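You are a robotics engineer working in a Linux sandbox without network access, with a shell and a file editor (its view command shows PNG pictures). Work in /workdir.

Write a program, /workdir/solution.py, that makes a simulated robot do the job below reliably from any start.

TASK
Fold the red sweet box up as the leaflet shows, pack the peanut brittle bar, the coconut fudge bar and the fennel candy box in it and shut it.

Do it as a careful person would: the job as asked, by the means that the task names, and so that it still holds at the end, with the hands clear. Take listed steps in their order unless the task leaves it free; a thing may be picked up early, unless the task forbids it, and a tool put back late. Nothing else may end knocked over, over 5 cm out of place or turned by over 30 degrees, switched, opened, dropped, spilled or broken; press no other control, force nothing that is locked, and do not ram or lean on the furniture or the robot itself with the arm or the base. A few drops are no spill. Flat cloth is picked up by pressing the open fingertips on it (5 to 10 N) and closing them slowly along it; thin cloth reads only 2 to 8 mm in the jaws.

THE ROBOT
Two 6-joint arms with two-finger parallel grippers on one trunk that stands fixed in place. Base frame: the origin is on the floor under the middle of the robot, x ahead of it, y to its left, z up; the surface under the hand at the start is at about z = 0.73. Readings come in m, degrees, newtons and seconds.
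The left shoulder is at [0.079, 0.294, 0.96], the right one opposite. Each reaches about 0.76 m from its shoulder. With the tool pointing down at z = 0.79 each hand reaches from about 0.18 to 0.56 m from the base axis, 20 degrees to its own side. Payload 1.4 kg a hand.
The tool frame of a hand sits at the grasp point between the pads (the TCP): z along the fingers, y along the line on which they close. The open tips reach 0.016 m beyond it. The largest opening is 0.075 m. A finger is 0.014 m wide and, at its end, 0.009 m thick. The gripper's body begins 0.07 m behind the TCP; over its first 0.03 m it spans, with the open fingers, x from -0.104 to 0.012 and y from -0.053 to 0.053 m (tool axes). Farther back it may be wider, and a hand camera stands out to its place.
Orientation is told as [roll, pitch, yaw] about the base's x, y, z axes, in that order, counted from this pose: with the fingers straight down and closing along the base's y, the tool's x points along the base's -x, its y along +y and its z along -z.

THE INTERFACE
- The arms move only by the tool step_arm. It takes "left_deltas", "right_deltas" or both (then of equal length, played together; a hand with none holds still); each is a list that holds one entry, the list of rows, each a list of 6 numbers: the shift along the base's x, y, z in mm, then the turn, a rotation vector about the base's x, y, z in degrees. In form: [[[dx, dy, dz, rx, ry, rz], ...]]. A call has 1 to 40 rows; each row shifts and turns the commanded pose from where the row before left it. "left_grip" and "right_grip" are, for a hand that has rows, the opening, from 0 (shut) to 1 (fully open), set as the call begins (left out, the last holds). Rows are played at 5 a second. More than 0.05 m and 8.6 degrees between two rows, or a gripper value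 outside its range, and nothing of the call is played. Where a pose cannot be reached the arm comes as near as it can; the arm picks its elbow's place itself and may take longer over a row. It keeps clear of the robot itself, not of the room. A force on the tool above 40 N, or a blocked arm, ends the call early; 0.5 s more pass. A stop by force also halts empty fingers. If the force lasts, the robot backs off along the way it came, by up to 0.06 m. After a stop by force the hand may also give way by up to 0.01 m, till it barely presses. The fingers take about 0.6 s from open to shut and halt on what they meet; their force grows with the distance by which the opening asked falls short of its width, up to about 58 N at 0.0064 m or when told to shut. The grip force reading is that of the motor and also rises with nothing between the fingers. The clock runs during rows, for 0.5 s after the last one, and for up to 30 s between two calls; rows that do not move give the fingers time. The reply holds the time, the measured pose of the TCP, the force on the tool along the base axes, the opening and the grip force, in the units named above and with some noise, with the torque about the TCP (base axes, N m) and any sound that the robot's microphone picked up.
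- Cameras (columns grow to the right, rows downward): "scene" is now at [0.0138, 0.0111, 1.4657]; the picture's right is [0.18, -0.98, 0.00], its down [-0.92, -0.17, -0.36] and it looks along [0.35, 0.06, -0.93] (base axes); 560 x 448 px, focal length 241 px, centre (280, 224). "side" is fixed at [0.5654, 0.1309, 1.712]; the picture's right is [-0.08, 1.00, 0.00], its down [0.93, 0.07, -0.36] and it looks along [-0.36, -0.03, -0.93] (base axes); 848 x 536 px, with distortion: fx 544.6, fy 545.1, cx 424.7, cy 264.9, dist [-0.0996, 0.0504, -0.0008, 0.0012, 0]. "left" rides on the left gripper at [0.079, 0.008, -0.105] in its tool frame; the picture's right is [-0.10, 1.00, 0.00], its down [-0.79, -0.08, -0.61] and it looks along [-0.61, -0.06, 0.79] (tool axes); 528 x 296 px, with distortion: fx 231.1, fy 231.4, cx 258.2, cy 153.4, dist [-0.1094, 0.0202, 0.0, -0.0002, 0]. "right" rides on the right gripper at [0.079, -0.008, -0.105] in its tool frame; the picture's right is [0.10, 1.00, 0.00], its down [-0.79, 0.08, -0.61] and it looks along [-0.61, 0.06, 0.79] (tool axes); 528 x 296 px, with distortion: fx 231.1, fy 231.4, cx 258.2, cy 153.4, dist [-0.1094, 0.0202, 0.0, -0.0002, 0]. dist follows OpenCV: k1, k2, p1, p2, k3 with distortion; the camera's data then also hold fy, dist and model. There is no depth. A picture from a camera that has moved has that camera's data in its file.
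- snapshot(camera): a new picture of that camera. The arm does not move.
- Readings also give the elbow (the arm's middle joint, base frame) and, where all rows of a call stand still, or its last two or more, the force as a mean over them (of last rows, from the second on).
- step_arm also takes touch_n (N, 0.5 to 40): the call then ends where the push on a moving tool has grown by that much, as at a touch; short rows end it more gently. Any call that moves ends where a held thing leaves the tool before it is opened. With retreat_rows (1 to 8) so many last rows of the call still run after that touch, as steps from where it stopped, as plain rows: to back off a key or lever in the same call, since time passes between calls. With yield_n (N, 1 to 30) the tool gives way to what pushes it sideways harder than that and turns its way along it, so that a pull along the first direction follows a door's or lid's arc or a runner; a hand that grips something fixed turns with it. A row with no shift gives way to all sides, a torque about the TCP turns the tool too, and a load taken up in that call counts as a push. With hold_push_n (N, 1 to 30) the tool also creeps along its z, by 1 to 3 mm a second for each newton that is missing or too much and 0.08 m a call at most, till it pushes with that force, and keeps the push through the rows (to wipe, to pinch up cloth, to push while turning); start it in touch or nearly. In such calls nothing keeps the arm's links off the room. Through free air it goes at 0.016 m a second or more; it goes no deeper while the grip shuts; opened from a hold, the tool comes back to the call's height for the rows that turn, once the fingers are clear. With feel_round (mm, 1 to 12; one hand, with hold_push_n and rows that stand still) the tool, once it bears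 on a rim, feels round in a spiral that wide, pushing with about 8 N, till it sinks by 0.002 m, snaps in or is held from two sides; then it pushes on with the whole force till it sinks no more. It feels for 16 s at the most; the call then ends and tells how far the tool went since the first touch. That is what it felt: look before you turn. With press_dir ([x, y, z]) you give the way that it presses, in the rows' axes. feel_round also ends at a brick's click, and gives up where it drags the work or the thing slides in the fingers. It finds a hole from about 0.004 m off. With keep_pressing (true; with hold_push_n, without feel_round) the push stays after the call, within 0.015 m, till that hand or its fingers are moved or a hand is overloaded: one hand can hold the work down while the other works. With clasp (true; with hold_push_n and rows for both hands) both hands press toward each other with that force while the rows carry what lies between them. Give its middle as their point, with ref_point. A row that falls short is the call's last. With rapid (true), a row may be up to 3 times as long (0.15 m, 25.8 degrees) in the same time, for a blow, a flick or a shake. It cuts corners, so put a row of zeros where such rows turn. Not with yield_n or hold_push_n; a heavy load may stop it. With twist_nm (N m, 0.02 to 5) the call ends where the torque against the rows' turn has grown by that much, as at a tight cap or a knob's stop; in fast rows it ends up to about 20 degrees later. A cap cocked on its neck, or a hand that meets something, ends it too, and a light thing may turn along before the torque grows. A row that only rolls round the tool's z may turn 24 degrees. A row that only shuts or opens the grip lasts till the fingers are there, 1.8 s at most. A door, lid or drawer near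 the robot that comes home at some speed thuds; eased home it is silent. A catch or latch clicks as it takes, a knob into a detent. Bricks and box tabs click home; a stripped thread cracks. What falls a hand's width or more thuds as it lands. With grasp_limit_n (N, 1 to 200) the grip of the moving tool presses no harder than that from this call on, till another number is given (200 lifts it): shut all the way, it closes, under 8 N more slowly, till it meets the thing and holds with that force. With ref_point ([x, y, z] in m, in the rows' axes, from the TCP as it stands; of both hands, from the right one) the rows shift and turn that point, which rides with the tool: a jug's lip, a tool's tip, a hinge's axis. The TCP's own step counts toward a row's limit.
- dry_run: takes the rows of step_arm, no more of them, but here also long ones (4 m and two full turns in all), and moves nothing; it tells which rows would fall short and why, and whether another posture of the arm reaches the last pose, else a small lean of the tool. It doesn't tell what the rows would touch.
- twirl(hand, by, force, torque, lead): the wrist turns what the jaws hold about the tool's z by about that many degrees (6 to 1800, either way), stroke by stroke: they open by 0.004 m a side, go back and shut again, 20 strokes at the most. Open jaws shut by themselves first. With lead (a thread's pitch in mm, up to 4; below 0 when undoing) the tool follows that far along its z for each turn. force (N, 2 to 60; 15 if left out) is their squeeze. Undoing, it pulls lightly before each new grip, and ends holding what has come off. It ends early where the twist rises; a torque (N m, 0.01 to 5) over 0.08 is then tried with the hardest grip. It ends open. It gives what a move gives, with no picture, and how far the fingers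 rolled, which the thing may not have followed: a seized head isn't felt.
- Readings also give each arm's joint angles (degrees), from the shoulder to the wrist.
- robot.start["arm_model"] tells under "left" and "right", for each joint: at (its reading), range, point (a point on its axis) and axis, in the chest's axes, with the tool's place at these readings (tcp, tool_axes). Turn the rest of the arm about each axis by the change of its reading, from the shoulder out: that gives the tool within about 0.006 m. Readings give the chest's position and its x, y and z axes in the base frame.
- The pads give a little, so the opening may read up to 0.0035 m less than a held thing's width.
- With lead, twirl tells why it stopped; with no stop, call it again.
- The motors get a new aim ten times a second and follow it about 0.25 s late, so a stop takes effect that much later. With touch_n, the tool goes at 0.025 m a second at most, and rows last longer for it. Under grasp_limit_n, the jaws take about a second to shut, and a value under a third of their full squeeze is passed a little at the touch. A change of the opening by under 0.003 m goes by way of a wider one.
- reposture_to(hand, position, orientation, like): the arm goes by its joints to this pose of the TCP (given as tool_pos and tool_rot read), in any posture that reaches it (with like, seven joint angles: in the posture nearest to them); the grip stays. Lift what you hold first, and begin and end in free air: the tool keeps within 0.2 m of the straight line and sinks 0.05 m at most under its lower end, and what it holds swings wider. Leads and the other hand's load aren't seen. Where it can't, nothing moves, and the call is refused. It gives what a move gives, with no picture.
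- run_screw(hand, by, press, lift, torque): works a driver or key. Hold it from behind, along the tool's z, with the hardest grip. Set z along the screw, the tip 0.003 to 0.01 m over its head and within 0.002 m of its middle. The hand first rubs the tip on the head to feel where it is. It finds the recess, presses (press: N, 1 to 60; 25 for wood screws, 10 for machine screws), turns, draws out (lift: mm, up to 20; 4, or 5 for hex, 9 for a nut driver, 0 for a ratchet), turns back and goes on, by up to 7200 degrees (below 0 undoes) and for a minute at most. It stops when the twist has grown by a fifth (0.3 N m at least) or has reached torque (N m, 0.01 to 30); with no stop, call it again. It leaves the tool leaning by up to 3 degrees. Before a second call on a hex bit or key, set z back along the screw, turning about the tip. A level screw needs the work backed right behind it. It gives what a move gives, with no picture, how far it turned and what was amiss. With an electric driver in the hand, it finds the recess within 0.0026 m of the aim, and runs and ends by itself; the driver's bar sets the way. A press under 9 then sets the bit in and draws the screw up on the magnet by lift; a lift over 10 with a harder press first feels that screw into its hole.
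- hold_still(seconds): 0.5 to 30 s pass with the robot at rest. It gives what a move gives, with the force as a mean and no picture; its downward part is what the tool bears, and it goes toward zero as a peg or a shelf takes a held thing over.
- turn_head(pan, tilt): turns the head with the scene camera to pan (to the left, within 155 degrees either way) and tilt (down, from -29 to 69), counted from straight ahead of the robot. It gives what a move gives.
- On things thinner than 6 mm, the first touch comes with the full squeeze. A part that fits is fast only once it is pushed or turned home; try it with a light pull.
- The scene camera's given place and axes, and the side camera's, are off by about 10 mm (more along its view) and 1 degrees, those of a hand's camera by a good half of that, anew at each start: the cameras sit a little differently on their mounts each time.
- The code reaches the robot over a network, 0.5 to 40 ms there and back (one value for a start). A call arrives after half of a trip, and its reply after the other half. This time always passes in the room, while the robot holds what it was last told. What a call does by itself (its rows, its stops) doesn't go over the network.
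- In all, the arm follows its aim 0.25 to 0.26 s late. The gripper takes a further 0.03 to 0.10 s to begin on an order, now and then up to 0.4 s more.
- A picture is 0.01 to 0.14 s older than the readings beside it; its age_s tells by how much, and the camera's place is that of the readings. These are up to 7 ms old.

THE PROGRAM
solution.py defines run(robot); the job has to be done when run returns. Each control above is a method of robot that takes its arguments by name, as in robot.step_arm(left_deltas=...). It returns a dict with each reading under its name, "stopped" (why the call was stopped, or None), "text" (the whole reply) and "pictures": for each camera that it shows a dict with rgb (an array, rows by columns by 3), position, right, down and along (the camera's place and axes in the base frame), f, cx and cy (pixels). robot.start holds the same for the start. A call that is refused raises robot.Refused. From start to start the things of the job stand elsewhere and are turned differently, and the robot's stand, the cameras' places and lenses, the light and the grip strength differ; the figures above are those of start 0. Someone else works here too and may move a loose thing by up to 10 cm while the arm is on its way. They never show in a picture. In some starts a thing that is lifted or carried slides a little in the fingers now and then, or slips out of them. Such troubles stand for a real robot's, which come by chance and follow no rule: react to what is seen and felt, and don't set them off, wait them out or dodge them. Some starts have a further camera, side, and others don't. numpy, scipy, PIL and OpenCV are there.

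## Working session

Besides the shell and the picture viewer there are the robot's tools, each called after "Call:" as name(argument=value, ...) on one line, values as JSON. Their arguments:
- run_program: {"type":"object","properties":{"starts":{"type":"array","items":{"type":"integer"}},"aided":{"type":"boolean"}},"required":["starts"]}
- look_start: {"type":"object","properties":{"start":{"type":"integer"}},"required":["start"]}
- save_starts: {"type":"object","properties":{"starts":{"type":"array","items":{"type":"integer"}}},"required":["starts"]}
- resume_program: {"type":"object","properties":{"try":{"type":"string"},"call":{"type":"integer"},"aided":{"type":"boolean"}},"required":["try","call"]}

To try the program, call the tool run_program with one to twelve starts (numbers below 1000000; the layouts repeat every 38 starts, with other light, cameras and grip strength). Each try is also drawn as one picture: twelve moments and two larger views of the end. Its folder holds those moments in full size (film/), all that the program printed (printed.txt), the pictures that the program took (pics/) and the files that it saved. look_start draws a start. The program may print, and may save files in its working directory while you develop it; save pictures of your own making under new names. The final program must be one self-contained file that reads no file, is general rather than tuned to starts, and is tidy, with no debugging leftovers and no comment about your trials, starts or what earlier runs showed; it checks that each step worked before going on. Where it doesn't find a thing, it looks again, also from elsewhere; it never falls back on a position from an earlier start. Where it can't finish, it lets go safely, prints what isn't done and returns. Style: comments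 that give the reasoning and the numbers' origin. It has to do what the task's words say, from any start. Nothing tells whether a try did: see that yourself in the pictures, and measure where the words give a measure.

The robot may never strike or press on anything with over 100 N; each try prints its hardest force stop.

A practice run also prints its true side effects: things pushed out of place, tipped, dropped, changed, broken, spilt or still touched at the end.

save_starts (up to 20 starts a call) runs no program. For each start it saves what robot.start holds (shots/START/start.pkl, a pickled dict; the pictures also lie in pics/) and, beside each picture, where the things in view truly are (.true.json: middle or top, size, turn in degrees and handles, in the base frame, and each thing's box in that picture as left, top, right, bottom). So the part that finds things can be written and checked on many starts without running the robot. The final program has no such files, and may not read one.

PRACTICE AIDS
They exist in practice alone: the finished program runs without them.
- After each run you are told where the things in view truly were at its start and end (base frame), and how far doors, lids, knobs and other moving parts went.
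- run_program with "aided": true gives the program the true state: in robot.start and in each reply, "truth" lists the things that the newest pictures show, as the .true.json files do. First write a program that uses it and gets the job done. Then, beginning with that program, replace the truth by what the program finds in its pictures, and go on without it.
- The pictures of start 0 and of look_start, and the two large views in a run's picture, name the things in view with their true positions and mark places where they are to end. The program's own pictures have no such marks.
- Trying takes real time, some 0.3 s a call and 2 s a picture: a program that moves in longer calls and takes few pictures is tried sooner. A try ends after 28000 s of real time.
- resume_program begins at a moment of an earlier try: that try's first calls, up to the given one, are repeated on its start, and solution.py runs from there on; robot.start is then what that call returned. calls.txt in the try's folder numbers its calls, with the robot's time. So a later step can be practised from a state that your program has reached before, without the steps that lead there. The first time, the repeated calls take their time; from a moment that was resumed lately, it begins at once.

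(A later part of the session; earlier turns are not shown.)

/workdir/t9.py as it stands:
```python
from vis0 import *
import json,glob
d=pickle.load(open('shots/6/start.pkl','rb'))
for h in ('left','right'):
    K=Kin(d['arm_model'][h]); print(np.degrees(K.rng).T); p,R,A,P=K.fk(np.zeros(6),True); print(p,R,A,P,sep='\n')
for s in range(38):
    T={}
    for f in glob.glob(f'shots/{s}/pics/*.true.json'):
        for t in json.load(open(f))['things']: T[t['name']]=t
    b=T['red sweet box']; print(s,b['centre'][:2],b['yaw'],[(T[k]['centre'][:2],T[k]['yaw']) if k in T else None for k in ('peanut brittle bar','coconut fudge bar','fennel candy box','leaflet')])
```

```bash
cd /workdir; sed -n 271,515p model.py; cat plan.py; cat solution.py
```

```text
def ears(b,s,x=62):
    holder(b,-s,(-s*x,20),hand(-s,35 if x>50 else 25,12,90),14); b.locate()
    ear(b,s,-1); ear(b,s,1)
def finger_points(w):
    prof=np.array([(16,-5,6,9),(8,-11,6,9),(0,-19,6,9),(-13,-30,6,9),(-26,-41,6,13),(-40,-52,6,19),(-55,-65,6,19)],float); Q=[]
    for z in np.arange(16,-56,-2.):
        x0,x1,t=[np.interp(-z,-prof[:,0],prof[:,i]) for i in (1,2,3)]
        Q+=[(x,s*(w/2+y),z) for s in (1,-1) for x in np.linspace(x0,x1,int((x1-x0)/4)+2) for y in (0,t)]
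    return np.array(Q)
def inside(Y,name):
    V=np.array(PANELS[name][3],np.float32); return np.array([cv2.pointPolygonTest(V,(float(x),float(y)),False)>=0 for x,y in Y[:,:2]])
def touch(name,angles,tip,R,w=0,pt=(0,0,16)):
    """pose with orientation R whose tip lies over the point tip of the panel and which just touches its printed side"""
    t,Rp=frames(angles)[name]; Y=(finger_points(w)-pt)@R.T@Rp+(*tip,0); off=Y[inside(Y,name),2].max()
    return at(t+Rp@np.array([*tip,-off]),R,pt)
def holder(b,s,P,R,N=14,w=0):
    h=HAND[s]; p=at((*P,3),R); b.swing(h,shifted(p,(0,0,100)),grip=w); b.mv(h,shifted(p,(0,0,4)),step=.02); b.mv(h,p,F=N); b.sh(h,'holds')
EARKEYS={1:[(-15,50,0,15),(10,50,0,15),(35,50,20,15),(60,50,30,15),(85,40,38,15),(110,20,38,15),(130,3,38,12),(175,0,38,0)],
        -1:[(-15,30,0,-55),(10,30,0,-55),(60,12,3,-55),(110,20,10,-55),(175,20,0,-55)]}
def keyed(K,a): K=np.array(K,float); return [np.interp(a,K[:,0],K[:,i]) for i in range(1,K.shape[1])]
def ear(b,s,e,top=160,F=1.6,hold=5):
    h=HAND[s]; wall='back' if e>0 else 'front'; name=wall[0]+'ear'+('R' if s>0 else 'L'); th=ang(b,wall)
    P=lambda a:touch(name,{wall:th,name:a},(s*137,e*75),hand(s,*keyed(EARKEYS[e],a)))
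    b.swing(h,shifted(P(-15),(s*45,0,35)),grip=0); b.mv(h,P(-15),step=.015); b.sh(h,'at')
    for a0,a1,f in ((-15,15,F),(15,50,F),(50,85,F),(85,125,F),(125,top,F)):
        b.mv(h,*[P(a) for a in np.linspace(a0,a1,int((a1-a0)/12)+2)[1:]],F=np.array([-s*sin(a1),-e*cos(a1),0])*f); b.sh(h,f'ear {a1}')
    if hold: b.hold(hold)
    b.mv(h,*[P(a) for a in np.linspace(top,110,6)[1:]],F=0); b.mv(h,P(85),P(70)); q=shifted(P(70),(s*20,0,5)); b.mv(h,q,shifted(q,(s*40,0,25))); b.sh(h,'free'); b.locate()
def ears(b,s):
    holder(b,-s,(-s*75,3),hand(-s,35,0,90),14,60); b.locate()
    ear(b,s,-1); ear(b,s,1)
def sideup(b,s):
    h=HAND[s]
    def go(o0,a0,o1,a1,F):
        b.mv(h,*[sidepinch(s,o0+(o1-o0)*t,a0+(a1-a0)*t,40) for t in np.linspace(0,1,11)[1:]],F=F,turn=6,step=.012); b.sh(h,f'side {o1} {a1}')
    go(0,45,92,108,(-s*1,0,0)); b.hold(8); go(92,108,56,76,0)
    b.mv(h,grip=24,wait=1); b.mv(h,backed(b.aim(h),45)); b.mv(h,shifted(b.aim(h),(s*40,0,0))); b.sh(h,'free'); b.locate()
def roll(b,s,w=44,y=-10):
    h=HAND[s]; n='R' if s>0 else 'L'; o=ang(b,'outer'+n); i=ang(b,'inner'+n); TP=(0,s*w/2,16)
    P=lambda o,t,i,l,r=42:touch('inner'+n,{'outer'+n:o,'top'+n:t,'inner'+n:i},(s*(165.1+r),y),hand(s,l,15,0),w,TP)
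    def go(K0,K1,F,tag):
        K0,K1=np.array(K0,float),np.array(K1,float); a=K1[:3].sum(); b.mv(h,*[P(*(K0+(K1-K0)*t)) for t in np.linspace(0,1,5)[1:]],F=F*np.array([-s*sin(a),0,cos(a)]),step=.012); b.sh(h,tag,TP)
    K=[(o,0,i,40),(92,3,35,35),(93,20,45,30),(92,50,48,22),(91,72,50,10)]
    p=P(*K[0]); b.swing(h,shifted(p,(s*25,0,30)),grip=w); b.mv(h,shifted(p,(s*12,0,0)),p,step=.015); b.sh(h,'at',TP)
    for K0,K1,F in zip(K,K[1:],(2,3.5,4,4)): go(K0,K1,F,f'roll {K1}')
    b.mv(h,rollpose(s,96-w,32,0,w,y,15),F=(s*2,0,-3),step=.008); b.sh(h,'down',TP); b.snap('side')
    b.mv(h,rollpose(s,84,32,0,12,y,15),grip=12,F=0,step=.004,grasp_limit_n=200); b.sh(h,'12'); b.mv(h,grip=0,wait=3); b.sh(h,'shut')
    b.mv(h,grip=30,wait=3); b.sh(h,'open'); b.mv(h,shifted(b.aim(h),(0,-15,65)),step=.015); b.sh(h,'free'); b.locate()
def deep(s,o,t,x=161,y=-5,pit=15):
    n='R' if s>0 else 'L'; T,R=frames({'outer'+n:o,'top'+n:t})['top'+n]
    return at(T+R@np.array([s*x,y,1.5]),hand(s,90-o-t,pit,0))
def topfold(b,s,o=53):
    h=HAND[s]
    def go(K0,K1,F):
        K0,K1=np.array(K0,float),np.array(K1,float); n=int(max(abs(K1-K0).max()/8,abs(K1.sum()-K0.sum())/6))+2
        b.mv(h,*[deep(s,*(K0+(K1-K0)*t)) for t in np.linspace(0,1,n)[1:]],F=F,turn=6,step=.012); b.sh(h,f'top {K1}')
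    b.mv(h,grip=26,wait=1); b.mv(h,deep(s,o,10,185),deep(s,o,8),step=.01); b.sh(h,'deep'); b.mv(h,deep(s,o,3),grip=0,wait=3); b.sh(h,'shut')
    go((o,3),(15,92),2); b.hold(6); b.sh(h); go((15,92),(92,20),(-s,0,0)); b.hold(6); go((92,20),(55,42),0)
    b.mv(h,grip=34,wait=1); b.mv(h,shifted(backed(b.aim(h),80),(-s*8,0,0))); b.mv(h,shifted(b.aim(h),(s*50,0,0))); b.sh(h,'free'); b.locate()
def roll(b,s,w=44,y=-10):
    h=HAND[s]; n='R' if s>0 else 'L'; o,t,i=[ang(b,k+n) for k in ('outer','top','inner')]; TP=(0,s*w/2,16)
    P=lambda o,t,i,l,r=42:touch('inner'+n,{'outer'+n:o,'top'+n:t,'inner'+n:i},(s*(165.1+r),y),hand(s,l,15,0),w,TP)
    def go(K0,K1,F,tag):
        K0,K1=np.array(K0,float),np.array(K1,float); a=K1[:3].sum(); b.mv(h,*[P(*(K0+(K1-K0)*t)) for t in np.linspace(0,1,5)[1:]],F=F*np.array([-s*sin(a),0,cos(a)]),step=.012); b.sh(h,tag,TP)
    K=[(o,t,i,20),(91,55,25,15),(91,75,35,10),(91,85,48,0)]
    p=P(*K[0]); b.swing(h,shifted(p,(s*25,0,30)),grip=w); b.mv(h,shifted(p,(s*12,0,0)),p,step=.015); b.sh(h,'at',TP)
    for K0,K1,F in zip(K,K[1:],(2,3,3.5)): go(K0,K1,F,f'roll {K1}')
    b.mv(h,rollpose(s,97-w,30,0,w,y,15),F=(s*2,0,-2),step=.008); b.sh(h,'down',TP); b.snap('side')
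    b.mv(h,rollpose(s,84,30,0,12,y,15),grip=12,F=0,step=.004,grasp_limit_n=200); b.sh(h,'12'); b.mv(h,grip=0,wait=3); b.sh(h,'shut')
    b.mv(h,grip=30,wait=3); b.sh(h,'open'); b.mv(h,shifted(b.aim(h),(0,-15,65)),step=.015); b.sh(h,'free'); b.locate()
def roll(b,s,w=72,y=-5,pit=15):
    h=HAND[s]; n='R' if s>0 else 'L'; o,t,i=[ang(b,k+n) for k in ('outer','top','inner')]; TP=(0,s*w/2,16)
    P=lambda o,t,i,l,r=42:touch('inner'+n,{'outer'+n:o,'top'+n:t,'inner'+n:i},(s*(165.1+r),y),hand(s,l,pit,0),w,TP)
    def go(K0,K1,F,tag):
        K0,K1=np.array(K0,float),np.array(K1,float); a=K1[:3].sum(); b.mv(h,*[P(*(K0+(K1-K0)*t)) for t in np.linspace(0,1,5)[1:]],F=F*np.array([-s*sin(a),0,cos(a)]),pt=TP,step=.012); b.sh(h,tag,TP)
    K=[(o,t,i,32),(90,3,35,30),(92,8,60,25),(92,14,85,18),(91,20,108,8)]
    p=P(*K[0]); b.swing(h,shifted(p,(s*25,0,30)),grip=w); b.mv(h,shifted(p,(s*12,0,0)),p,step=.015); b.sh(h,'at',TP)
    for K0,K1,F in zip(K,K[1:],(2,3,3.5,3.5)): go(K0,K1,F,f'roll {K1}')
    b.snap('side')
    C=lambda z:at((s*90,y,z),hand(s,0,pit,0))
    b.mv(h,C(38),grip=45,F=2,step=.004,grasp_limit_n=200); b.sh(h,'45',(0,0,16))
    b.mv(h,C(33),grip=25,F=2,step=.004); b.sh(h,'25',(0,0,16))
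    r=b.mv(h,C(30),grip=0,F=0,wait=4); b.sh(h,'shut'); print(r['text'][-400:]); b.snap('side')
    b.mv(h,grip=30,wait=3); b.sh(h,'open'); b.mv(h,shifted(b.aim(h),(0,-15,65)),step=.015); b.sh(h,'free'); b.locate()
def earpinch(s,e,th,a=90,u=40,v=42,pit=38,lean=0):
    wall='back' if e>0 else 'front'; name=wall[0]+'ear'+('R' if s>0 else 'L'); T,R=frames({wall:th,name:a})[name]
    return at(T+R@np.array([s*(89.9+u),e*(59+v),1.5]),hand(s,lean,pit,0))
def dress(b,s,e,keep=False):
    h=HAND[s]; wall='back' if e>0 else 'front'; name=wall[0]+'ear'+('R' if s>0 else 'L'); th,a=ang(b,wall),ang(b,name)
    P=lambda t,a:earpinch(s,e,t,a,pit=40 if e>0 else 20)
    b.swing(h,shifted(P(th,a),(0,0,35)),grip=24); b.mv(h,P(th,a),step=.012); b.mv(h,grip=0,grasp_limit_n=15,wait=3); b.sh(h,'ear shut')
    b.mv(h,*[P(th+(93-th)*t,a+(88-a)*t) for t in np.linspace(0,1,6)[1:]],F=3,step=.008); b.sh(h,'upright')
    if keep: return
    b.mv(h,P(86,88),F=0); b.mv(h,grip=24,wait=2); b.mv(h,shifted(b.aim(h),(0,-10,40))); b.sh(h,'free')
def roll(b,s,y=-8,pit=28,r=50,z0=17):
    h=HAND[s]; n='R' if s>0 else 'L'; o,t,i=[ang(b,k+n) for k in ('outer','top','inner')]; w=72; TP=(0,s*w/2,16)
    P=lambda o,t,i,l:touch('inner'+n,{'outer'+n:o,'top'+n:t,'inner'+n:i},(s*(165.1+r-3),y),hand(s,l,pit,0),w,TP)
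    def go(K0,K1,F,tag):
        K0,K1=np.array(K0,float),np.array(K1,float); a=K1[:3].sum(); b.mv(h,*[P(*(K0+(K1-K0)*t)) for t in np.linspace(0,1,5)[1:]],F=F*np.array([-s*sin(a),0,cos(a)]),pt=TP,step=.012); b.sh(h,tag,TP)
    K=[(o,t,i,32),(90,3,35,32),(91,10,60,34),(91,13,86,36)]
    p=P(*K[0]); b.swing(h,shifted(p,(s*25,0,30)),grip=w); b.mv(h,shifted(p,(s*12,0,0)),p,step=.015); b.sh(h,'at',TP)
    for K0,K1,F in zip(K,K[1:],(2,3,3)): go(K0,K1,F,f'roll {K1}')
    for A,t,F in ((200,12,3),(215,12,3),(230,15,3),(245,30,3),(258,50,2)):
        T,R=frames({'outerR':90,'topR':t,'innerR':A-90-t})['innerR']; Q=T+R@(165.1+r,0,0); d=np.array([95-Q[0],Q[2]-z0]); w=np.hypot(*d); O=(0,-s*w/2,16)
        b.mv(h,at((s*95,y,z0),hand(s,np.arctan2(d[1],d[0])/DEG,pit,0),O),grip=w,F=F,step=.006,turn=4,grasp_limit_n=200); b.sh(h,f'A {A}',O)
    r=b.mv(h,at((s*90,y,z0-2),hand(s,0,pit,0)),grip=0,F=2,wait=8); b.sh(h,'shut'); print({k:v for k,v in r.items() if 'sound' in k or 'hear' in k})
    b.hold(3); b.sh(h)
    b.mv(h,grip=30,F=0,wait=3); b.sh(h,'open'); b.mv(h,shifted(b.aim(h),(0,-15,75)),step=.015); b.sh(h,'free'); b.locate()
def deep(s,o,t,x=160,y=-8,pit=22):
    n='R' if s>0 else 'L'; T,R=frames({'outer'+n:o,'top'+n:t})['top'+n]
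    return at(T+R@np.array([s*x,y,1.5]),hand(s,90-o-t,pit,0),(6,0,16))
def topfold(b,s,o=53):
    h=HAND[s]
    def go(K0,K1,F):
        K0,K1=np.array(K0,float),np.array(K1,float); n=int(max(abs(K1-K0).max()/8,abs(K1.sum()-K0.sum())/6))+2
        b.mv(h,*[deep(s,*(K0+(K1-K0)*t)) for t in np.linspace(0,1,n)[1:]],F=F*np.array([s*sin(K1[0]),0,-cos(K1[0])]),turn=6,step=.012); b.sh(h,f'top {K1}',(6,0,16))
    b.mv(h,deep(s,o,14,200),deep(s,o,10,175),deep(s,o,8),step=.01); b.sh(h,'deep',(6,0,16)); b.mv(h,deep(s,o,3),grip=0,grasp_limit_n=200,wait=3); b.sh(h,'shut',(6,0,16))
    go((o,3),(35,35),4); go((35,35),(10,95),6); b.hold(6); b.sh(h); go((10,95),(60,45),0); go((60,45),(91,15),-2); b.hold(6); go((91,15),(55,50),0)
    b.mv(h,grip=34,wait=1); b.mv(h,shifted(backed(b.aim(h),80),(-s*8,0,0))); b.mv(h,shifted(b.aim(h),(s*50,0,0))); b.sh(h,'free'); b.locate()
def roll(b,s,y=-8,pit=28,r=48,z0=17):
    h=HAND[s]; n='R' if s>0 else 'L'; o,t,i=[ang(b,k+n) for k in ('outer','top','inner')]; w=72; TP=(0,s*w/2,16)
    P=lambda o,t,i,l:touch('inner'+n,{'outer'+n:o,'top'+n:t,'inner'+n:i},(s*(165.1+r-5),y),hand(s,l,pit,0),w,TP)
    def go(K0,K1,F,tag):
        K0,K1=np.array(K0,float),np.array(K1,float); a=K1[:3].sum(); b.mv(h,*[P(*(K0+(K1-K0)*t)) for t in np.linspace(0,1,5)[1:]],F=F*np.array([-s*sin(a),0,cos(a)]),pt=TP,step=.012); b.sh(h,tag,TP)
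    K=[(o,t,i,25),(72,55,18,28),(86,62,24,32),(90,68,32,34)]
    p=P(*K[0]); b.swing(h,shifted(p,(s*25,0,30)),grip=w); b.mv(h,shifted(p,(s*12,0,0)),p,step=.015); b.sh(h,'at',TP)
    for K0,K1,F in zip(K,K[1:],(1.5,2.5,3)): go(K0,K1,F,f'roll {K1}')
    for A,t,F in ((205,72,2),(220,75,2),(235,78,2),(250,80,2)):
        T,R=frames({'outerR':90,'topR':t,'innerR':A-90-t})['innerR']; Q=T+R@(165.1+r,0,0); d=np.array([95-Q[0],Q[2]-z0]); w=np.hypot(*d); O=(0,-s*w/2,16)
        b.mv(h,at((s*95,y,z0),hand(s,np.arctan2(d[1],d[0])/DEG,pit,0),O),grip=w,F=F,step=.006,turn=4,grasp_limit_n=200); b.sh(h,f'A {A}',O)
    r=b.mv(h,at((s*90,y,z0-2),hand(s,0,pit,0)),grip=0,F=2,wait=8); b.sh(h,'shut'); print([l for l in r['text'].split('\n') if not l.startswith(('left','right','chest','clock'))][:3])
    b.hold(3); b.sh(h)
    b.mv(h,grip=30,F=0,wait=3); b.sh(h,'open'); b.mv(h,shifted(b.aim(h),(0,-15,75)),step=.015); b.sh(h,'free'); b.locate()
def twotips(s,o,t,i,w=None,r=39,v=29,y=-8,pit=25,lean=None):
    F=frames({'outerR':o,'topR':t,'innerR':i}); O=F['outerR'][0]+F['outerR'][1]@(93.3+v,0,0); Q=lambda r:F['innerR'][0]+F['innerR'][1]@(165.1+r,0,0)
    if w: rs=np.arange(15,60.); r=rs[np.argmin([abs(np.linalg.norm(Q(r)-O)-w) for r in rs])]
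    d=Q(r)-O; w=w or np.linalg.norm(d); l=np.arctan2(d[2],-d[0])/DEG if lean is None else lean
    return at((s*Q(r)[0],y,Q(r)[2]),hand(s,min(l,70),pit,0),(6,s*w/2,16)),w,l,r
def roll(b,s):
    h=HAND[s]; n='R' if s>0 else 'L'; o,t,i=[ang(b,k+n) for k in ('outer','top','inner')]; w=72; O=lambda w:(6,-s*w/2,16)
    P=[twotips(s,u,t+3,i+2,w)[0] for u in np.linspace(o,90,8)]; P[0]=backed(P[0],12)
    b.swing(h,backed(P[0],45),grip=w); b.mv(h,P[0],step=.015); b.sh(h,'at',O(w))
    b.mv(h,*P[1:5],F=(-s*3,0,0),pt=O(w),step=.008,turn=4); b.sh(h,'half',O(w))
    b.mv(h,*P[5:],F=(-s*6,0,0),pt=O(w),step=.008,turn=4); b.sh(h,'up',O(w))
    for A,t,F in ((170,62,6),(190,70,5),(210,74,4),(230,77,3),(248,80,2)):
        p,w,l,r=twotips(s,91,t,A-91-t); b.mv(h,p,grip=w,F=(-s*F,0,-2),pt=O(w),step=.006,turn=4,grasp_limit_n=200); b.sh(h,f'A {A}',O(w))
    r=b.mv(h,at((s*90,-8,27),hand(s,0,25,0),(6,0,16)),grip=0,F=3,wait=8); b.sh(h,'shut'); print([l for l in r['text'].split('\n') if not l.startswith(('left','right','chest','clock'))][:3])
    b.hold(3); b.sh(h)
    b.mv(h,grip=30,F=0,wait=3); b.sh(h,'open'); b.mv(h,shifted(b.aim(h),(0,-15,75)),step=.015); b.sh(h,'free'); b.locate()
def side(b,s):
    h=HAND[s]; n='R' if s>0 else 'L'; A=lambda:sum(ang(b,k+n) for k in ('outer','top','inner'))
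    for k in range(3):
        if A()>12: break
        straddle(b,h,(s*(165+63.4*cos(A())),-15),(s,0),-25,-s,44)
    w=50; off=max(w/2,66*sin(45-A())+7); p0=shifted(sidepinch(s,0,45,46),np.array([s*sin(45),0,-cos(45)])*(off-w/2))
    b.swing(h,backed(p0,45),grip=w); b.mv(h,p0,step=.012); b.sh(h,'in')
    b.mv(h,sidepinch(s,0,45,46),sidepinch(s,0,45,40),grip=18,grasp_limit_n=200,step=.004); b.mv(h,grip=0,wait=2); b.sh(h,'shut')
    def go(o0,a0,o1,a1,F):
        b.mv(h,*[sidepinch(s,o0+(o1-o0)*t,a0+(a1-a0)*t,40) for t in np.linspace(0,1,11)[1:]],F=F,turn=6,step=.012); b.sh(h,f'side {o1} {a1}')
    go(0,45,92,104,(-s*1,0,0)); b.hold(3); go(92,104,50,70,0); b.mv(h,grip=30,wait=2); b.sh(h,'open')
    topfold(b,s,ang(b,'outer'+n))
def roll(b,s):
    h=HAND[s]; n='R' if s>0 else 'L'; o,t,i=[ang(b,k+n) for k in ('outer','top','inner')]; w=72; O=lambda w:(6,-s*w/2,16)
    P=[twotips(s,u,t+3,i+2,w)[0] for u in np.linspace(o,90,8)]; P[0]=backed(P[0],12)
    b.swing(h,backed(P[0],45),grip=w); b.mv(h,P[0],step=.015); b.sh(h,'at',O(w))
    b.mv(h,*P[1:5],F=(-s*3,0,0),pt=O(w),step=.008,turn=4); b.sh(h,'half',O(w))
    b.mv(h,*P[5:],F=(-s*6,0,0),pt=O(w),step=.008,turn=4); b.sh(h,'up',O(w))
    for A,t,F in ((170,62,6),(190,70,5),(210,74,4),(230,77,3),(248,80,2)):
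        p,w,l,r=twotips(s,91,t,A-91-t); b.mv(h,p,grip=w,F=(-s*F,0,-2),pt=O(w),step=.006,turn=4,grasp_limit_n=200); b.sh(h,f'A {A}',O(w))
    P=lambda z:at((s*90,-8,z),hand(s,0,25,0),(6,0,16))
    b.mv(h,P(27),grip=0,F=3,wait=8); b.sh(h,'shut')
    b.mv(h,P(27),grip=0,grasp_limit_n=14,wait=4)
    for z,F in ((26,12),(25,20),(22,24)):
        r=b.mv(h,P(z),F=F,step=.002,wait=2); b.sh(h,f'F{F}',(6,0,16))
        if 'click' in r.get('heard',''): break
def carry(b,h,goal,F=3):
    p=b.B(b.arm[h].pose()); b.mv(h,*[carried(b,b.aim(h),goal,t) for t in np.linspace(0,1,9)[1:]],F=F,step=.015,turn=5); setbox(b,goal); b.sh(h,'carried'); b.locate()
def frontpose(s,x=46,lean=45,z=45,pit=0): return at((s*x,-59,z),hand(s,lean,0,90))
def holdfront(b,s,F=8,**k):
    h=HAND[s]; p=frontpose(s,**k); b.swing(h,shifted(backed(p,50),(0,0,25)),grip=34); b.mv(h,backed(p,30),p,step=.015); b.mv(h,grip=0,grasp_limit_n=200,wait=3); b.mv(h,F=F); b.sh(h,'holds'); b.locate()
def unhold(b,s):
    h=HAND[s]; b.mv(h,F=0); b.mv(h,grip=26,wait=2); b.mv(h,shifted(backed(b.aim(h),45),(0,0,15))); b.locate()
def home(b,s):
    h=HAND[s]; P=lambda z,w=9:at((s*94.8,-8,z),hand(s,0,25,0),(6,-s*w/2,16))
    b.mv(h,P(22,34),grip=34,F=(-s*2,0,-4),step=.004,wait=2); b.sh(h,'open',(6,-s*17,16))
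    b.mv(h,P(22,22),grip=22,F=(-s*2,0,0),wait=2); b.sh(h,'22',(6,0,16))
    b.mv(h,P(22),grip=0,grasp_limit_n=200,F=0,wait=5); b.sh(h,'shut',(6,0,16))
    b.mv(h,P(22),grip=0,grasp_limit_n=14,wait=4)
    for z,F in ((22,12),(21,19),(19,24)):
        r=b.mv(h,P(z),F=F,step=.002,wait=2); b.sh(h,f'F{F}',(6,0,16))
        if 'click' in r.get('heard',''): break
def angles(b): return {k:b.truth[n]['now'] for k,n in TRUTH.items() if n in b.truth}
def wing(b,s,lean=62,w=55,r=41,v=190):
    h=HAND[s]; n='wingR' if s>0 else 'wingL'; A=angles(b); A['lid']=0; Rh=rx(A['back']-90)@hand(s,lean,0,90); sg=-np.sign(Rh[1,1]); TP=np.array((0,sg*(w/2+4.5),16))
    def P(a):
        t,R=frames({**A,n:a})[n]; Q=finger_points(w); Q=Q[Q[:,1]*sg>0]; Y=(Q-TP)@Rh.T@R+(s*(82+r),v,0); off=Y[inside(Y,n),2].max()
        return at(t+R@np.array([s*(82+r),v,-off]),Rh,TP)
    b.swing(h,shifted(backed(P(-15),40),(s*30,0,0)),grip=w); b.mv(h,P(-15),step=.015); b.sh(h,'at',TP)
    for a0,a1,F in ((-15,30,2.5),(30,80,3),(80,135,3)):
        b.mv(h,*[P(a) for a in np.linspace(a0,a1,6)[1:]],F=np.array([-s*sin(a1),-cos(a1),0])*F,pt=TP,step=.012); b.sh(h,f'wing {a1}',TP)
    t,R=frames(A)['lid']; C=at(t+R@(s*46,v,5),Rh)
    b.mv(h,C,F=0,grip=0,grasp_limit_n=200,wait=4); b.sh(h,'shut'); b.hold(4)
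    b.mv(h,grip=60,wait=2); b.mv(h,shifted(b.aim(h),(s*75,-10,0)),step=.015); b.sh(h,'out'); b.mv(h,backed(b.aim(h),40)); b.locate()
def resync(b,h):
    a=b.arm[h]; a.cmd=a.nominal; a.qc=a.q.copy(); a.qd=a.q.copy(); a.aim=a.pose(); a.push=(np.zeros(3),np.zeros(3)); a.lead=np.zeros(6)
def insist(b,h,pt,d,cap=8,tol=2.5):
    """raise the push along d (box frame) till the point has got to its aim"""
    a=b.arm[h]; d=b.Rb@unit(d); pt=np.array(pt,float)
    for _ in range(3):
        p,R=a.pose(); e=(a.aim[0]+a.aim[1]@pt*MM-p-R@pt*MM)@d; _,_,A,P=a.fk(a.q); j=cross(A,p+R@pt*MM-P)@d; F=a.push[0]+d*e/(j@(j/STIFF))
        if abs(e)<tol*MM or np.linalg.norm(F)>cap: break
        b.mv(h,F=b.Rb.T@F,pt=pt)
    return a.push[0]@d
def wing(b,s,lean=62,w=55,r=46,v=181):
    h=HAND[s]; n='wingR' if s>0 else 'wingL'; A=angles(b); A['lid']=0; Rh=rx(A['back']-90)@hand(s,lean,0,90); sg=-np.sign(Rh[1,1]); TP=np.array((0,sg*(w/2+4.5),16))
    def P(a):
        t,R=frames({**A,n:a,'lid':8*cos(max(a,0)),'back':A['back']+4*max(cos(a),0)})[n]; Q=finger_points(w); Q=Q[Q[:,1]*sg>0]; Y=(Q-TP)@Rh.T@R+(s*(82+r),v,0); off=Y[inside(Y,n),2].max()
        return at(t+R@np.array([s*(82+r),v,-off]),Rh,TP)
    b.swing(h,shifted(backed(P(-30),40),(s*30,0,0)),grip=w); b.mv(h,P(-30),step=.015); b.sh(h,'at',TP); F=4
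    for a0,a1 in ((-30,20),(20,50),(50,90),(90,135)):
        d=np.array([-s*sin(a1),-cos(a1),0]); b.mv(h,*[P(a) for a in np.linspace(a0,a1,5)[1:]],F=d*F,pt=TP,step=.012); F=insist(b,h,TP,d); b.sh(h,f'wing {a1} {F:.1f}',TP)
    t,R=frames(A)['lid']; C=at(t+R@(s*42,v,5),Rh)
    b.mv(h,C,F=0,grip=0,grasp_limit_n=200,wait=4); b.sh(h,'shut'); b.hold(4)
    b.mv(h,grip=60,wait=2); b.mv(h,shifted(b.aim(h),(s*75,-10,0)),step=.015); b.sh(h,'out'); b.mv(h,backed(b.aim(h),40)); b.locate()
def flapfold(b,s,lean=35,r=33):
    h=HAND[s]; A=angles(b)
    def P(l,f):
        t,R=frames({**A,'lid':l,'flap':f})['flap']; return at(t+R@(0,238.5+r,1.5),R@rx(-90)@hand(s,lean,0,90))
    p=P(A['lid'],0); b.swing(h,shifted(backed(p,40),(0,0,25)),grip=40); b.mv(h,backed(p,30),p,step=.015); b.mv(h,grip=0,grasp_limit_n=200,wait=3); b.sh(h,'shut')
    b.mv(h,F=6); b.mv(h,*[P(-6*t,88*t) for t in np.linspace(0,1,9)[1:]],turn=6,step=.012); b.sh(h,'88'); b.hold(3)
    b.mv(h,*[P(-6+6*t,88-40*t) for t in np.linspace(0,1,5)[1:]],F=0); b.mv(h,grip=34,wait=2); b.mv(h,backed(b.aim(h),55)); b.sh(h,'free'); b.locate()
def shut(b,s,lean=35,r=33,w=46,pit=18):
    h=HAND[s]; A=angles(b); Rh=rx(pit)@hand(s,lean,0,90); sg=-np.sign(Rh[1,1]); TP=np.array((0,sg*(w/2+4.5),16))
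    def P(l,f):
        t,R=frames({**A,'lid':l,'flap':f})['flap']; Q=finger_points(w); Q=Q[Q[:,1]*sg>0]; Y=(Q-TP)@Rh.T@R+(0,238.5+r,0); off=Y[inside(Y,'flap'),2].max()
        return at(t+R@np.array([0,238.5+r,-off]),Rh,TP)
    def go(K0,K1,F,n=5):
        K0,K1=np.array(K0,float),np.array(K1,float); a=A['back']+K1[0]; d=np.array([0,-cos(a),-sin(a)])*F[0]+np.array([0,-sin(a),cos(a)])*F[1]
        b.mv(h,*[P(*(K0+(K1-K0)*t)) for t in np.linspace(0,1,n)[1:]],F=d,pt=TP,step=.01); b.sh(h,f'lid {K1}',TP)
    K=(A['lid'],A['flap']); p=P(*K); b.swing(h,shifted(p,(0,-15,45)),grip=w); b.mv(h,shifted(p,(0,-5,8)),p,step=.015); b.sh(h,'at',TP)
    go(K,(0,85),(6,0)); go((0,85),(2,120),(8,0)); b.hold(2); go((2,120),(30,114),(5,1.5)); go((30,114),(55,112),(5,1.5)); go((55,112),(65,109),(5,1.5)); go((65,109),(73,104),(5,1.5))
    B=(0,-sg*(w/2+4.5),16); p,R=b.B(b.arm[h].pose()); Q=p+R@B; B=(0,-sg*42,16); v=np.hypot(Q[1]-63,Q[2]-68)
    b.mv(h,at(Q,Rh,B),grip=75,F=3,pt=B,step=.004); b.sh(h,'open',B)
    b.mv(h,at((0,-5,78),Rh,B),at((0,-5,68),Rh,B),F=8,pt=B,step=.005); b.sh(h,'down',B); b.hold(5); b.sh(h,'held',B)
    b.mv(h,shifted(b.aim(h),(0,-5,70)),F=0,step=.015); b.sh(h,'free',B); b.hold(10); b.sh(h); print({k:round(v,1) for k,v in angles(b).items()})
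from model import *
d=pickle.load(open('/workdir/shots/3/start.pkl','rb')); ARM={h:Arm(h,d) for h in ('left','right')}
def follow(h,poses,box):
    Rb=rz(box[2]-90); pb=np.array([box[0],box[1],TABLE]); a=ARM[h]
    Q=np.array([a.ik(pb+Rb@p*MM,Rb@R) for p,R in poses]); lo=a.range[:,0].copy(); lo[2]=25*DEG
    M=np.minimum(Q-lo,a.range[:,1]-Q).min(0)/DEG
    return f'{M.min():.0f}J{M.argmin()+1}',Q/DEG
def clear(p,R,w,ang,skip=()):
    P,L=hand_points(w); X=p+P@R.T; F=frames(ang); o={'table':X[L!='finger',2].min()}
    for n in PANELS:
        if n not in skip: o[n]=panel_dist(X,n,F).min()
    k=min(o,key=o.get); return k,round(float(o[k]))
from scipy.spatial import cKDTree
def gap(a,b,wa=0,wb=0):
    A=a[0]+hand_points(wa)[0]@a[1].T; B=b[0]+hand_points(wb)[0]@b[1].T
    return round(float(cKDTree(A).query(B)[0].min()))
def chain(h,pose,box):
    Rb=rz(box[2]-90); a=ARM[h]; q=a.ik(np.array([box[0],box[1],TABLE])+Rb@pose[0]*MM,Rb@pose[1]); p,R,A,P=a.fk(q); return [p+R@(-.044,0,-.07),p+R@(-.044,0,-.1663),P[3],P[2]]
def apart(pl,pr,box):
    t=np.linspace(0,1,11)[:,None]; L,R=[np.vstack([a+(b-a)*t for a,b in zip(c,c[1:])]) for c in (chain('left',pl,box),chain('right',pr,box))]
    return round(np.linalg.norm(L[:,None]-R[None],axis=2).min()*1000)
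import sys; sys.path.insert(0,'/workdir')
from model import *
@guard
def run(robot):
    b=resume(robot,80,327)
    unhold(b,-1); park(b,-1); b.locate(); flapfold(b,1); b.save(); shut(b,1); b.snap('side','scene')
```

```bash
cd /workdir; cat runs/081_start3/printed.txt | cut -c1-220; ls runs/081_start3 runs/081_start3/film; python3 t9.py
```

```text
resumed [ 0.39 -0.09  0.73] -13.3
327 611s  r [167  50 141] err [ 0 -2 -1] [0 0 0] F [-2 -4  0] w60.0/0  | box [0 0 4] 0.0 2
334 624s shut r [ -1  77 210] err [-1 -3 -3] [-1 -1  0] F [-1  2  0] w1.8/60  | box [-1 -2  2] -0.3 0
336 629s 88 r [  0  57 186] err [ 0 -1  0] [ 1  0 -1] F [0 1 8] w1.8/60 lid=6 flap=85 | box [ 0 -3  9] -0.3 8
340 637s free r [ 32  24 239] err [ 0 -1  1] [0 0 0] F [-4  3  1] w33.9/0 lid=1 flap=47 | box [-1 -2  1] -0.3 0
checkpoint 340
342 641s at r [  0  60 209] err [ 0  0 -1] [0 0 0] F [-2 -2  2] w46.0/0  | box [0 0 1] 0.4 0
343 642s lid [ 0. 85.] r [  0  35 183] err [  0 -12  -9] [-3 -1  0] F [-3  3  6] w45.8/0 lid=8 flap=91 | box [0 0 1] 0.4 0
344 643s lid [  2. 120.] r [ -1  31 167] err [ -1 -11  -4] [-3 -1  0] F [ 1  0 12] w45.8/0 lid=26 flap=115 | box [ 0  1 10] -0.0 8
346 648s lid [ 30. 114.] r [ 17 -14 133] err [ 17  -6 -18] [-3 -4 -1] F [-1  4  3] w46.3/2 back=87 lid=41 flap=95 | box [11 34  4] 1.0 3
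347 650s lid [ 55. 112.] r [ 11 -29 105] err [11  9 -8] [ 1 -2 -2] F [0 1 4] w46.0/1 back=90 lid=57 flap=84 | box [ 7 37  1] -0.0 0
348 652s lid [ 65. 109.] r [  9 -32  90] err [ 9 14 -4] [ 2 -2 -3] F [ 2 -1  3] w46.0/1 lid=66 flap=78 | box [ 6 37  1] -0.0 0
349 653s lid [ 73. 104.] r [  7 -33  78] err [ 7 19 -1] [ 3 -1 -3] F [1 0 3] w46.0/1 lid=73 flap=76 | box [ 6 38  1] -0.0 0
350 654s open r [12 17 91] err [ 3 -1 -7] [ 0 -1  0] F [-2  1  0] w75.2/0 lid=76 flap=64 | box [ 7 37  1] -0.0 0
351 657s down r [ 6  8 75] err [ 6 13  7] [ 3  0 -3] F [ 6 -4 17] w75.2/0 lid=87 flap=44 | box [ 3 32  1] -1.0 0
352 662s held r [ 6  9 75] err [ 6 14  7] [ 3  0 -3] F [ 4 -2 16] w75.2/0 flap=40 | box [ 2 32  1] -1.0 0
353 664s free r [  4  -9 138] err [4 1 0] [ 0 -1 -1] F [ 2 -2 -2] w75.2/0 lid=55 flap=56 | box [9 6 1] -2.0 0
354 675s  r [  2 -49 126] err [2 1 1] [ 0 -1 -1] F [ 0  1 -3] w75.2/0  | box [9 6 1] -2.0 0
{'front': 91.2, 'back': 90.0, 'lid': 54.6, 'flap': 56.0, 'fearR': 89.5, 'bearR': 89.6, 'outerR': 89.6, 'topR': 83.1, 'innerR': 96.3, 'wingR': 100.6, 'fearL': 89.5, 'bearL': 89.5, 'outerL': 89.6, 'topL': 82.3, 'innerL': 9
runs/081_start3:
calls.txt
film
film.png
p355_side.png
p356_scene.png
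pics
printed.txt
shot355_side.pkl
shot356_scene.pkl
solution.py
st
state340.pkl

runs/081_start3/film:
00_543s.png
01_572s.png
02_572s.png
03_602s.png
04_602s.png
05_635s.png
06_635s.png
07_675s.png
08_675s.png
09_675s.png
10_675s.png
11_675s.png
[[-148.  -88.    2.  -88.    2. -118.]
 [ 173.  118.  175.   88.  178.  118.]]
[0.0641 0.1337 1.543 ]
[[ 1.      0.0001  0.0001]
 [ 0.0001 -0.     -1.    ]
 [-0.0001  1.     -0.    ]]
[[ 0.      0.     -1.    ]
 [-0.0001  1.      0.    ]
 [-0.0001  1.      0.    ]
 [-0.0001  1.     -0.    ]
 [-1.     -0.0001  0.0001]
 [-0.0001  1.      0.0001]]
[[ 0.06    0.3     0.9191]
 [ 0.08    0.2999  0.96  ]
 [ 0.08    0.3     1.224 ]
 [ 0.02    0.3     1.469 ]
 [-0.0195  0.3001  1.543 ]
 [ 0.0201  0.2647  1.543 ]]
[[-148.  -88.    2.  -88.    2. -118.]
 [ 173.  118.  175.   88.  178.  118.]]
[ 0.0639 -0.1337  1.543 ]
[[ 1.      0.0001 -0.0001]
 [ 0.0001  0.      1.    ]
 [ 0.0001 -1.      0.    ]]
[[ 0.      0.      1.    ]
 [-0.0001  1.      0.    ]
 [-0.0001  1.      0.    ]
 [-0.0001  1.      0.    ]
 [ 1.      0.0001  0.    ]
 [-0.0001  1.      0.    ]]
[[ 0.06   -0.3     0.9191]
 [ 0.08   -0.3     0.96  ]
 [ 0.0799 -0.3     1.224 ]
 [ 0.0199 -0.2999  1.469 ]
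 [-0.0196 -0.3     1.543 ]
 [ 0.0199 -0.2647  1.543 ]]
0 [0.247, -0.122] -100.0 [([0.206, 0.163], -84.0), ([0.42, 0.113], -56.0), ([0.379, 0.225], -71.0), ([0.583, 0.267], -88.0)]
1 [0.456, -0.069] -76.0 [([0.261, 0.199], -105.0), ([0.339, 0.389], -101.0), ([0.439, 0.285], -140.0), None]
2 [0.505, -0.052] 159.0 [([0.349, 0.366], -34.0), ([0.272, 0.193], -114.0), ([0.436, 0.214], -57.0), None]
3 [0.414, -0.085] -94.0 [([0.222, 0.152], 72.0), ([0.377, 0.342], -89.0), ([0.375, 0.215], -135.0), None]
4 [0.403, -0.138] -89.0 [([0.308, 0.374], -29.0), ([0.289, 0.129], -121.0), ([0.478, 0.231], 145.0), ([0.653, 0.242], -88.0)]
5 [0.512, -0.105] 142.0 [([0.492, 0.216], -2.0), ([0.337, 0.238], -100.0), ([0.318, 0.126], 65.0), None]
6 [0.402, -0.125] -92.0 [([0.309, 0.16], -101.0), ([0.414, 0.204], -159.0), ([0.538, 0.208], 126.0), None]
7 [0.343, -0.135] -91.0 [([0.203, 0.191], -147.0), ([0.346, 0.244], 168.0), ([0.417, 0.146], 170.0), None]
8 [0.321, -0.199] -71.0 [([0.262, 0.305], -120.0), ([0.265, 0.11], -81.0), ([0.393, 0.089], -32.0), ([0.632, 0.225], -93.0)]
9 [0.312, -0.024] -103.0 [([0.349, 0.37], -179.0), ([0.375, 0.249], 128.0), ([0.477, 0.155], 179.0), None]
10 [0.431, -0.156] -144.0 [([0.542, 0.28], 39.0), ([0.462, 0.151], 154.0), ([0.372, 0.057], -1.0), None]
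11 [0.453, -0.064] -142.0 [([0.55, 0.183], -80.0), ([0.39, 0.297], 84.0), ([0.354, 0.189], 141.0), None]
12 [0.436, 0.049] -121.0 [([0.407, 0.45], 22.0), ([0.398, 0.278], 0.0), ([0.527, 0.331], 124.0), None]
13 [0.435, -0.162] -104.0 [([0.354, 0.42], 77.0), ([0.488, 0.166], 13.0), ([0.345, 0.15], 67.0), None]
14 [0.41, -0.115] -84.0 [([0.358, 0.211], 171.0), ([0.449, 0.366], 180.0), ([0.485, 0.216], 179.0), None]
15 [0.394, -0.178] -111.0 [([0.336, 0.118], -60.0), ([0.312, 0.346], -136.0), ([0.424, 0.242], 156.0), None]
16 [0.456, 0.156] -46.0 [([0.291, 0.381], -171.0), ([0.228, 0.497], 135.0), ([0.454, 0.404], -91.0), ([0.451, 0.634], -47.0)]
17 [0.245, -0.218] -114.0 [([0.264, 0.109], 169.0), ([0.261, 0.292], -45.0), ([0.369, 0.167], -100.0), ([0.594, 0.259], -91.0)]
18 [0.356, -0.171] -120.0 [([0.268, 0.302], -105.0), ([0.267, 0.169], 51.0), ([0.382, 0.156], 67.0), ([0.57, 0.258], -96.0)]
19 [0.317, -0.093] -103.0 [([0.324, 0.267], 98.0), ([0.315, 0.374], 20.0), ([0.46, 0.127], 134.0), ([0.631, 0.262], -95.0)]
20 [0.444, -0.146] -87.0 [([0.378, 0.353], 159.0), ([0.24, 0.274], 48.0), ([0.28, 0.082], 91.0), ([0.639, 0.305], -90.0)]
21 [0.3, -0.134] -103.0 [([0.227, 0.296], -37.0), ([0.391, 0.133], 146.0), ([0.354, 0.319], 103.0), None]
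22 [0.444, 0.16] -60.0 [([0.255, 0.281], 128.0), ([0.234, 0.476], 177.0), ([0.427, 0.433], -23.0), ([0.475, 0.637], -44.0)]
23 [0.423, -0.038] 140.0 [([0.302, 0.228], 75.0), ([0.418, 0.206], -140.0), ([0.541, 0.126], 113.0), None]
24 [0.355, -0.199] -99.0 [([0.247, 0.108], 180.0), ([0.408, 0.137], -114.0), ([0.3, 0.302], -102.0), None]
25 [0.342, -0.135] -98.0 [([0.292, 0.246], 41.0), ([0.424, 0.168], -54.0), ([0.529, 0.174], 152.0), ([0.689, 0.255], -90.0)]
26 [0.446, -0.172] -117.0 [([0.496, 0.246], 90.0), ([0.623, 0.054], -163.0), ([0.385, 0.083], 30.0), None]
27 [0.411, -0.138] -109.0 [([0.473, 0.325], -18.0), ([0.377, 0.281], -87.0), ([0.525, 0.228], -170.0), None]
28 [0.311, -0.212] 145.0 [([0.482, 0.038], 17.0), ([0.561, 0.132], 156.0), ([0.566, -0.027], 131.0), None]
29 [0.422, -0.118] -94.0 [([0.376, 0.279], -89.0), ([0.517, 0.198], -96.0), ([0.589, 0.071], 132.0), None]
30 [0.321, -0.125] -105.0 [([0.39, 0.217], 142.0), ([0.514, 0.274], -136.0), ([0.498, 0.118], 114.0), None]
31 [0.321, -0.17] -142.0 [([0.554, -0.147], 176.0), ([0.441, 0.083], 27.0), ([0.644, 0.014], -79.0), None]
32 [0.33, -0.122] -118.0 [([0.329, 0.147], 38.0), ([0.455, 0.272], -111.0), ([0.442, 0.161], 31.0), None]
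33 [0.365, -0.169] -90.0 [([0.238, 0.175], 135.0), ([0.355, 0.248], 115.0), ([0.454, 0.126], -75.0), None]
34 [0.357, -0.248] -130.0 [([0.554, 0.152], 41.0), ([0.472, 0.006], 157.0), ([0.643, 0.044], 167.0), None]
35 [0.249, -0.147] -88.0 [([0.268, 0.307], 127.0), ([0.386, 0.229], 60.0), ([0.346, 0.09], -142.0), None]
36 [0.453, -0.186] -111.0 [([0.4, 0.227], 3.0), ([0.508, 0.149], -158.0), ([0.574, 0.288], 82.0), None]
37 [0.399, -0.08] -84.0 [([0.466, 0.299], -151.0), ([0.385, 0.192], 8.0), ([0.536, 0.144], 111.0), None]
```

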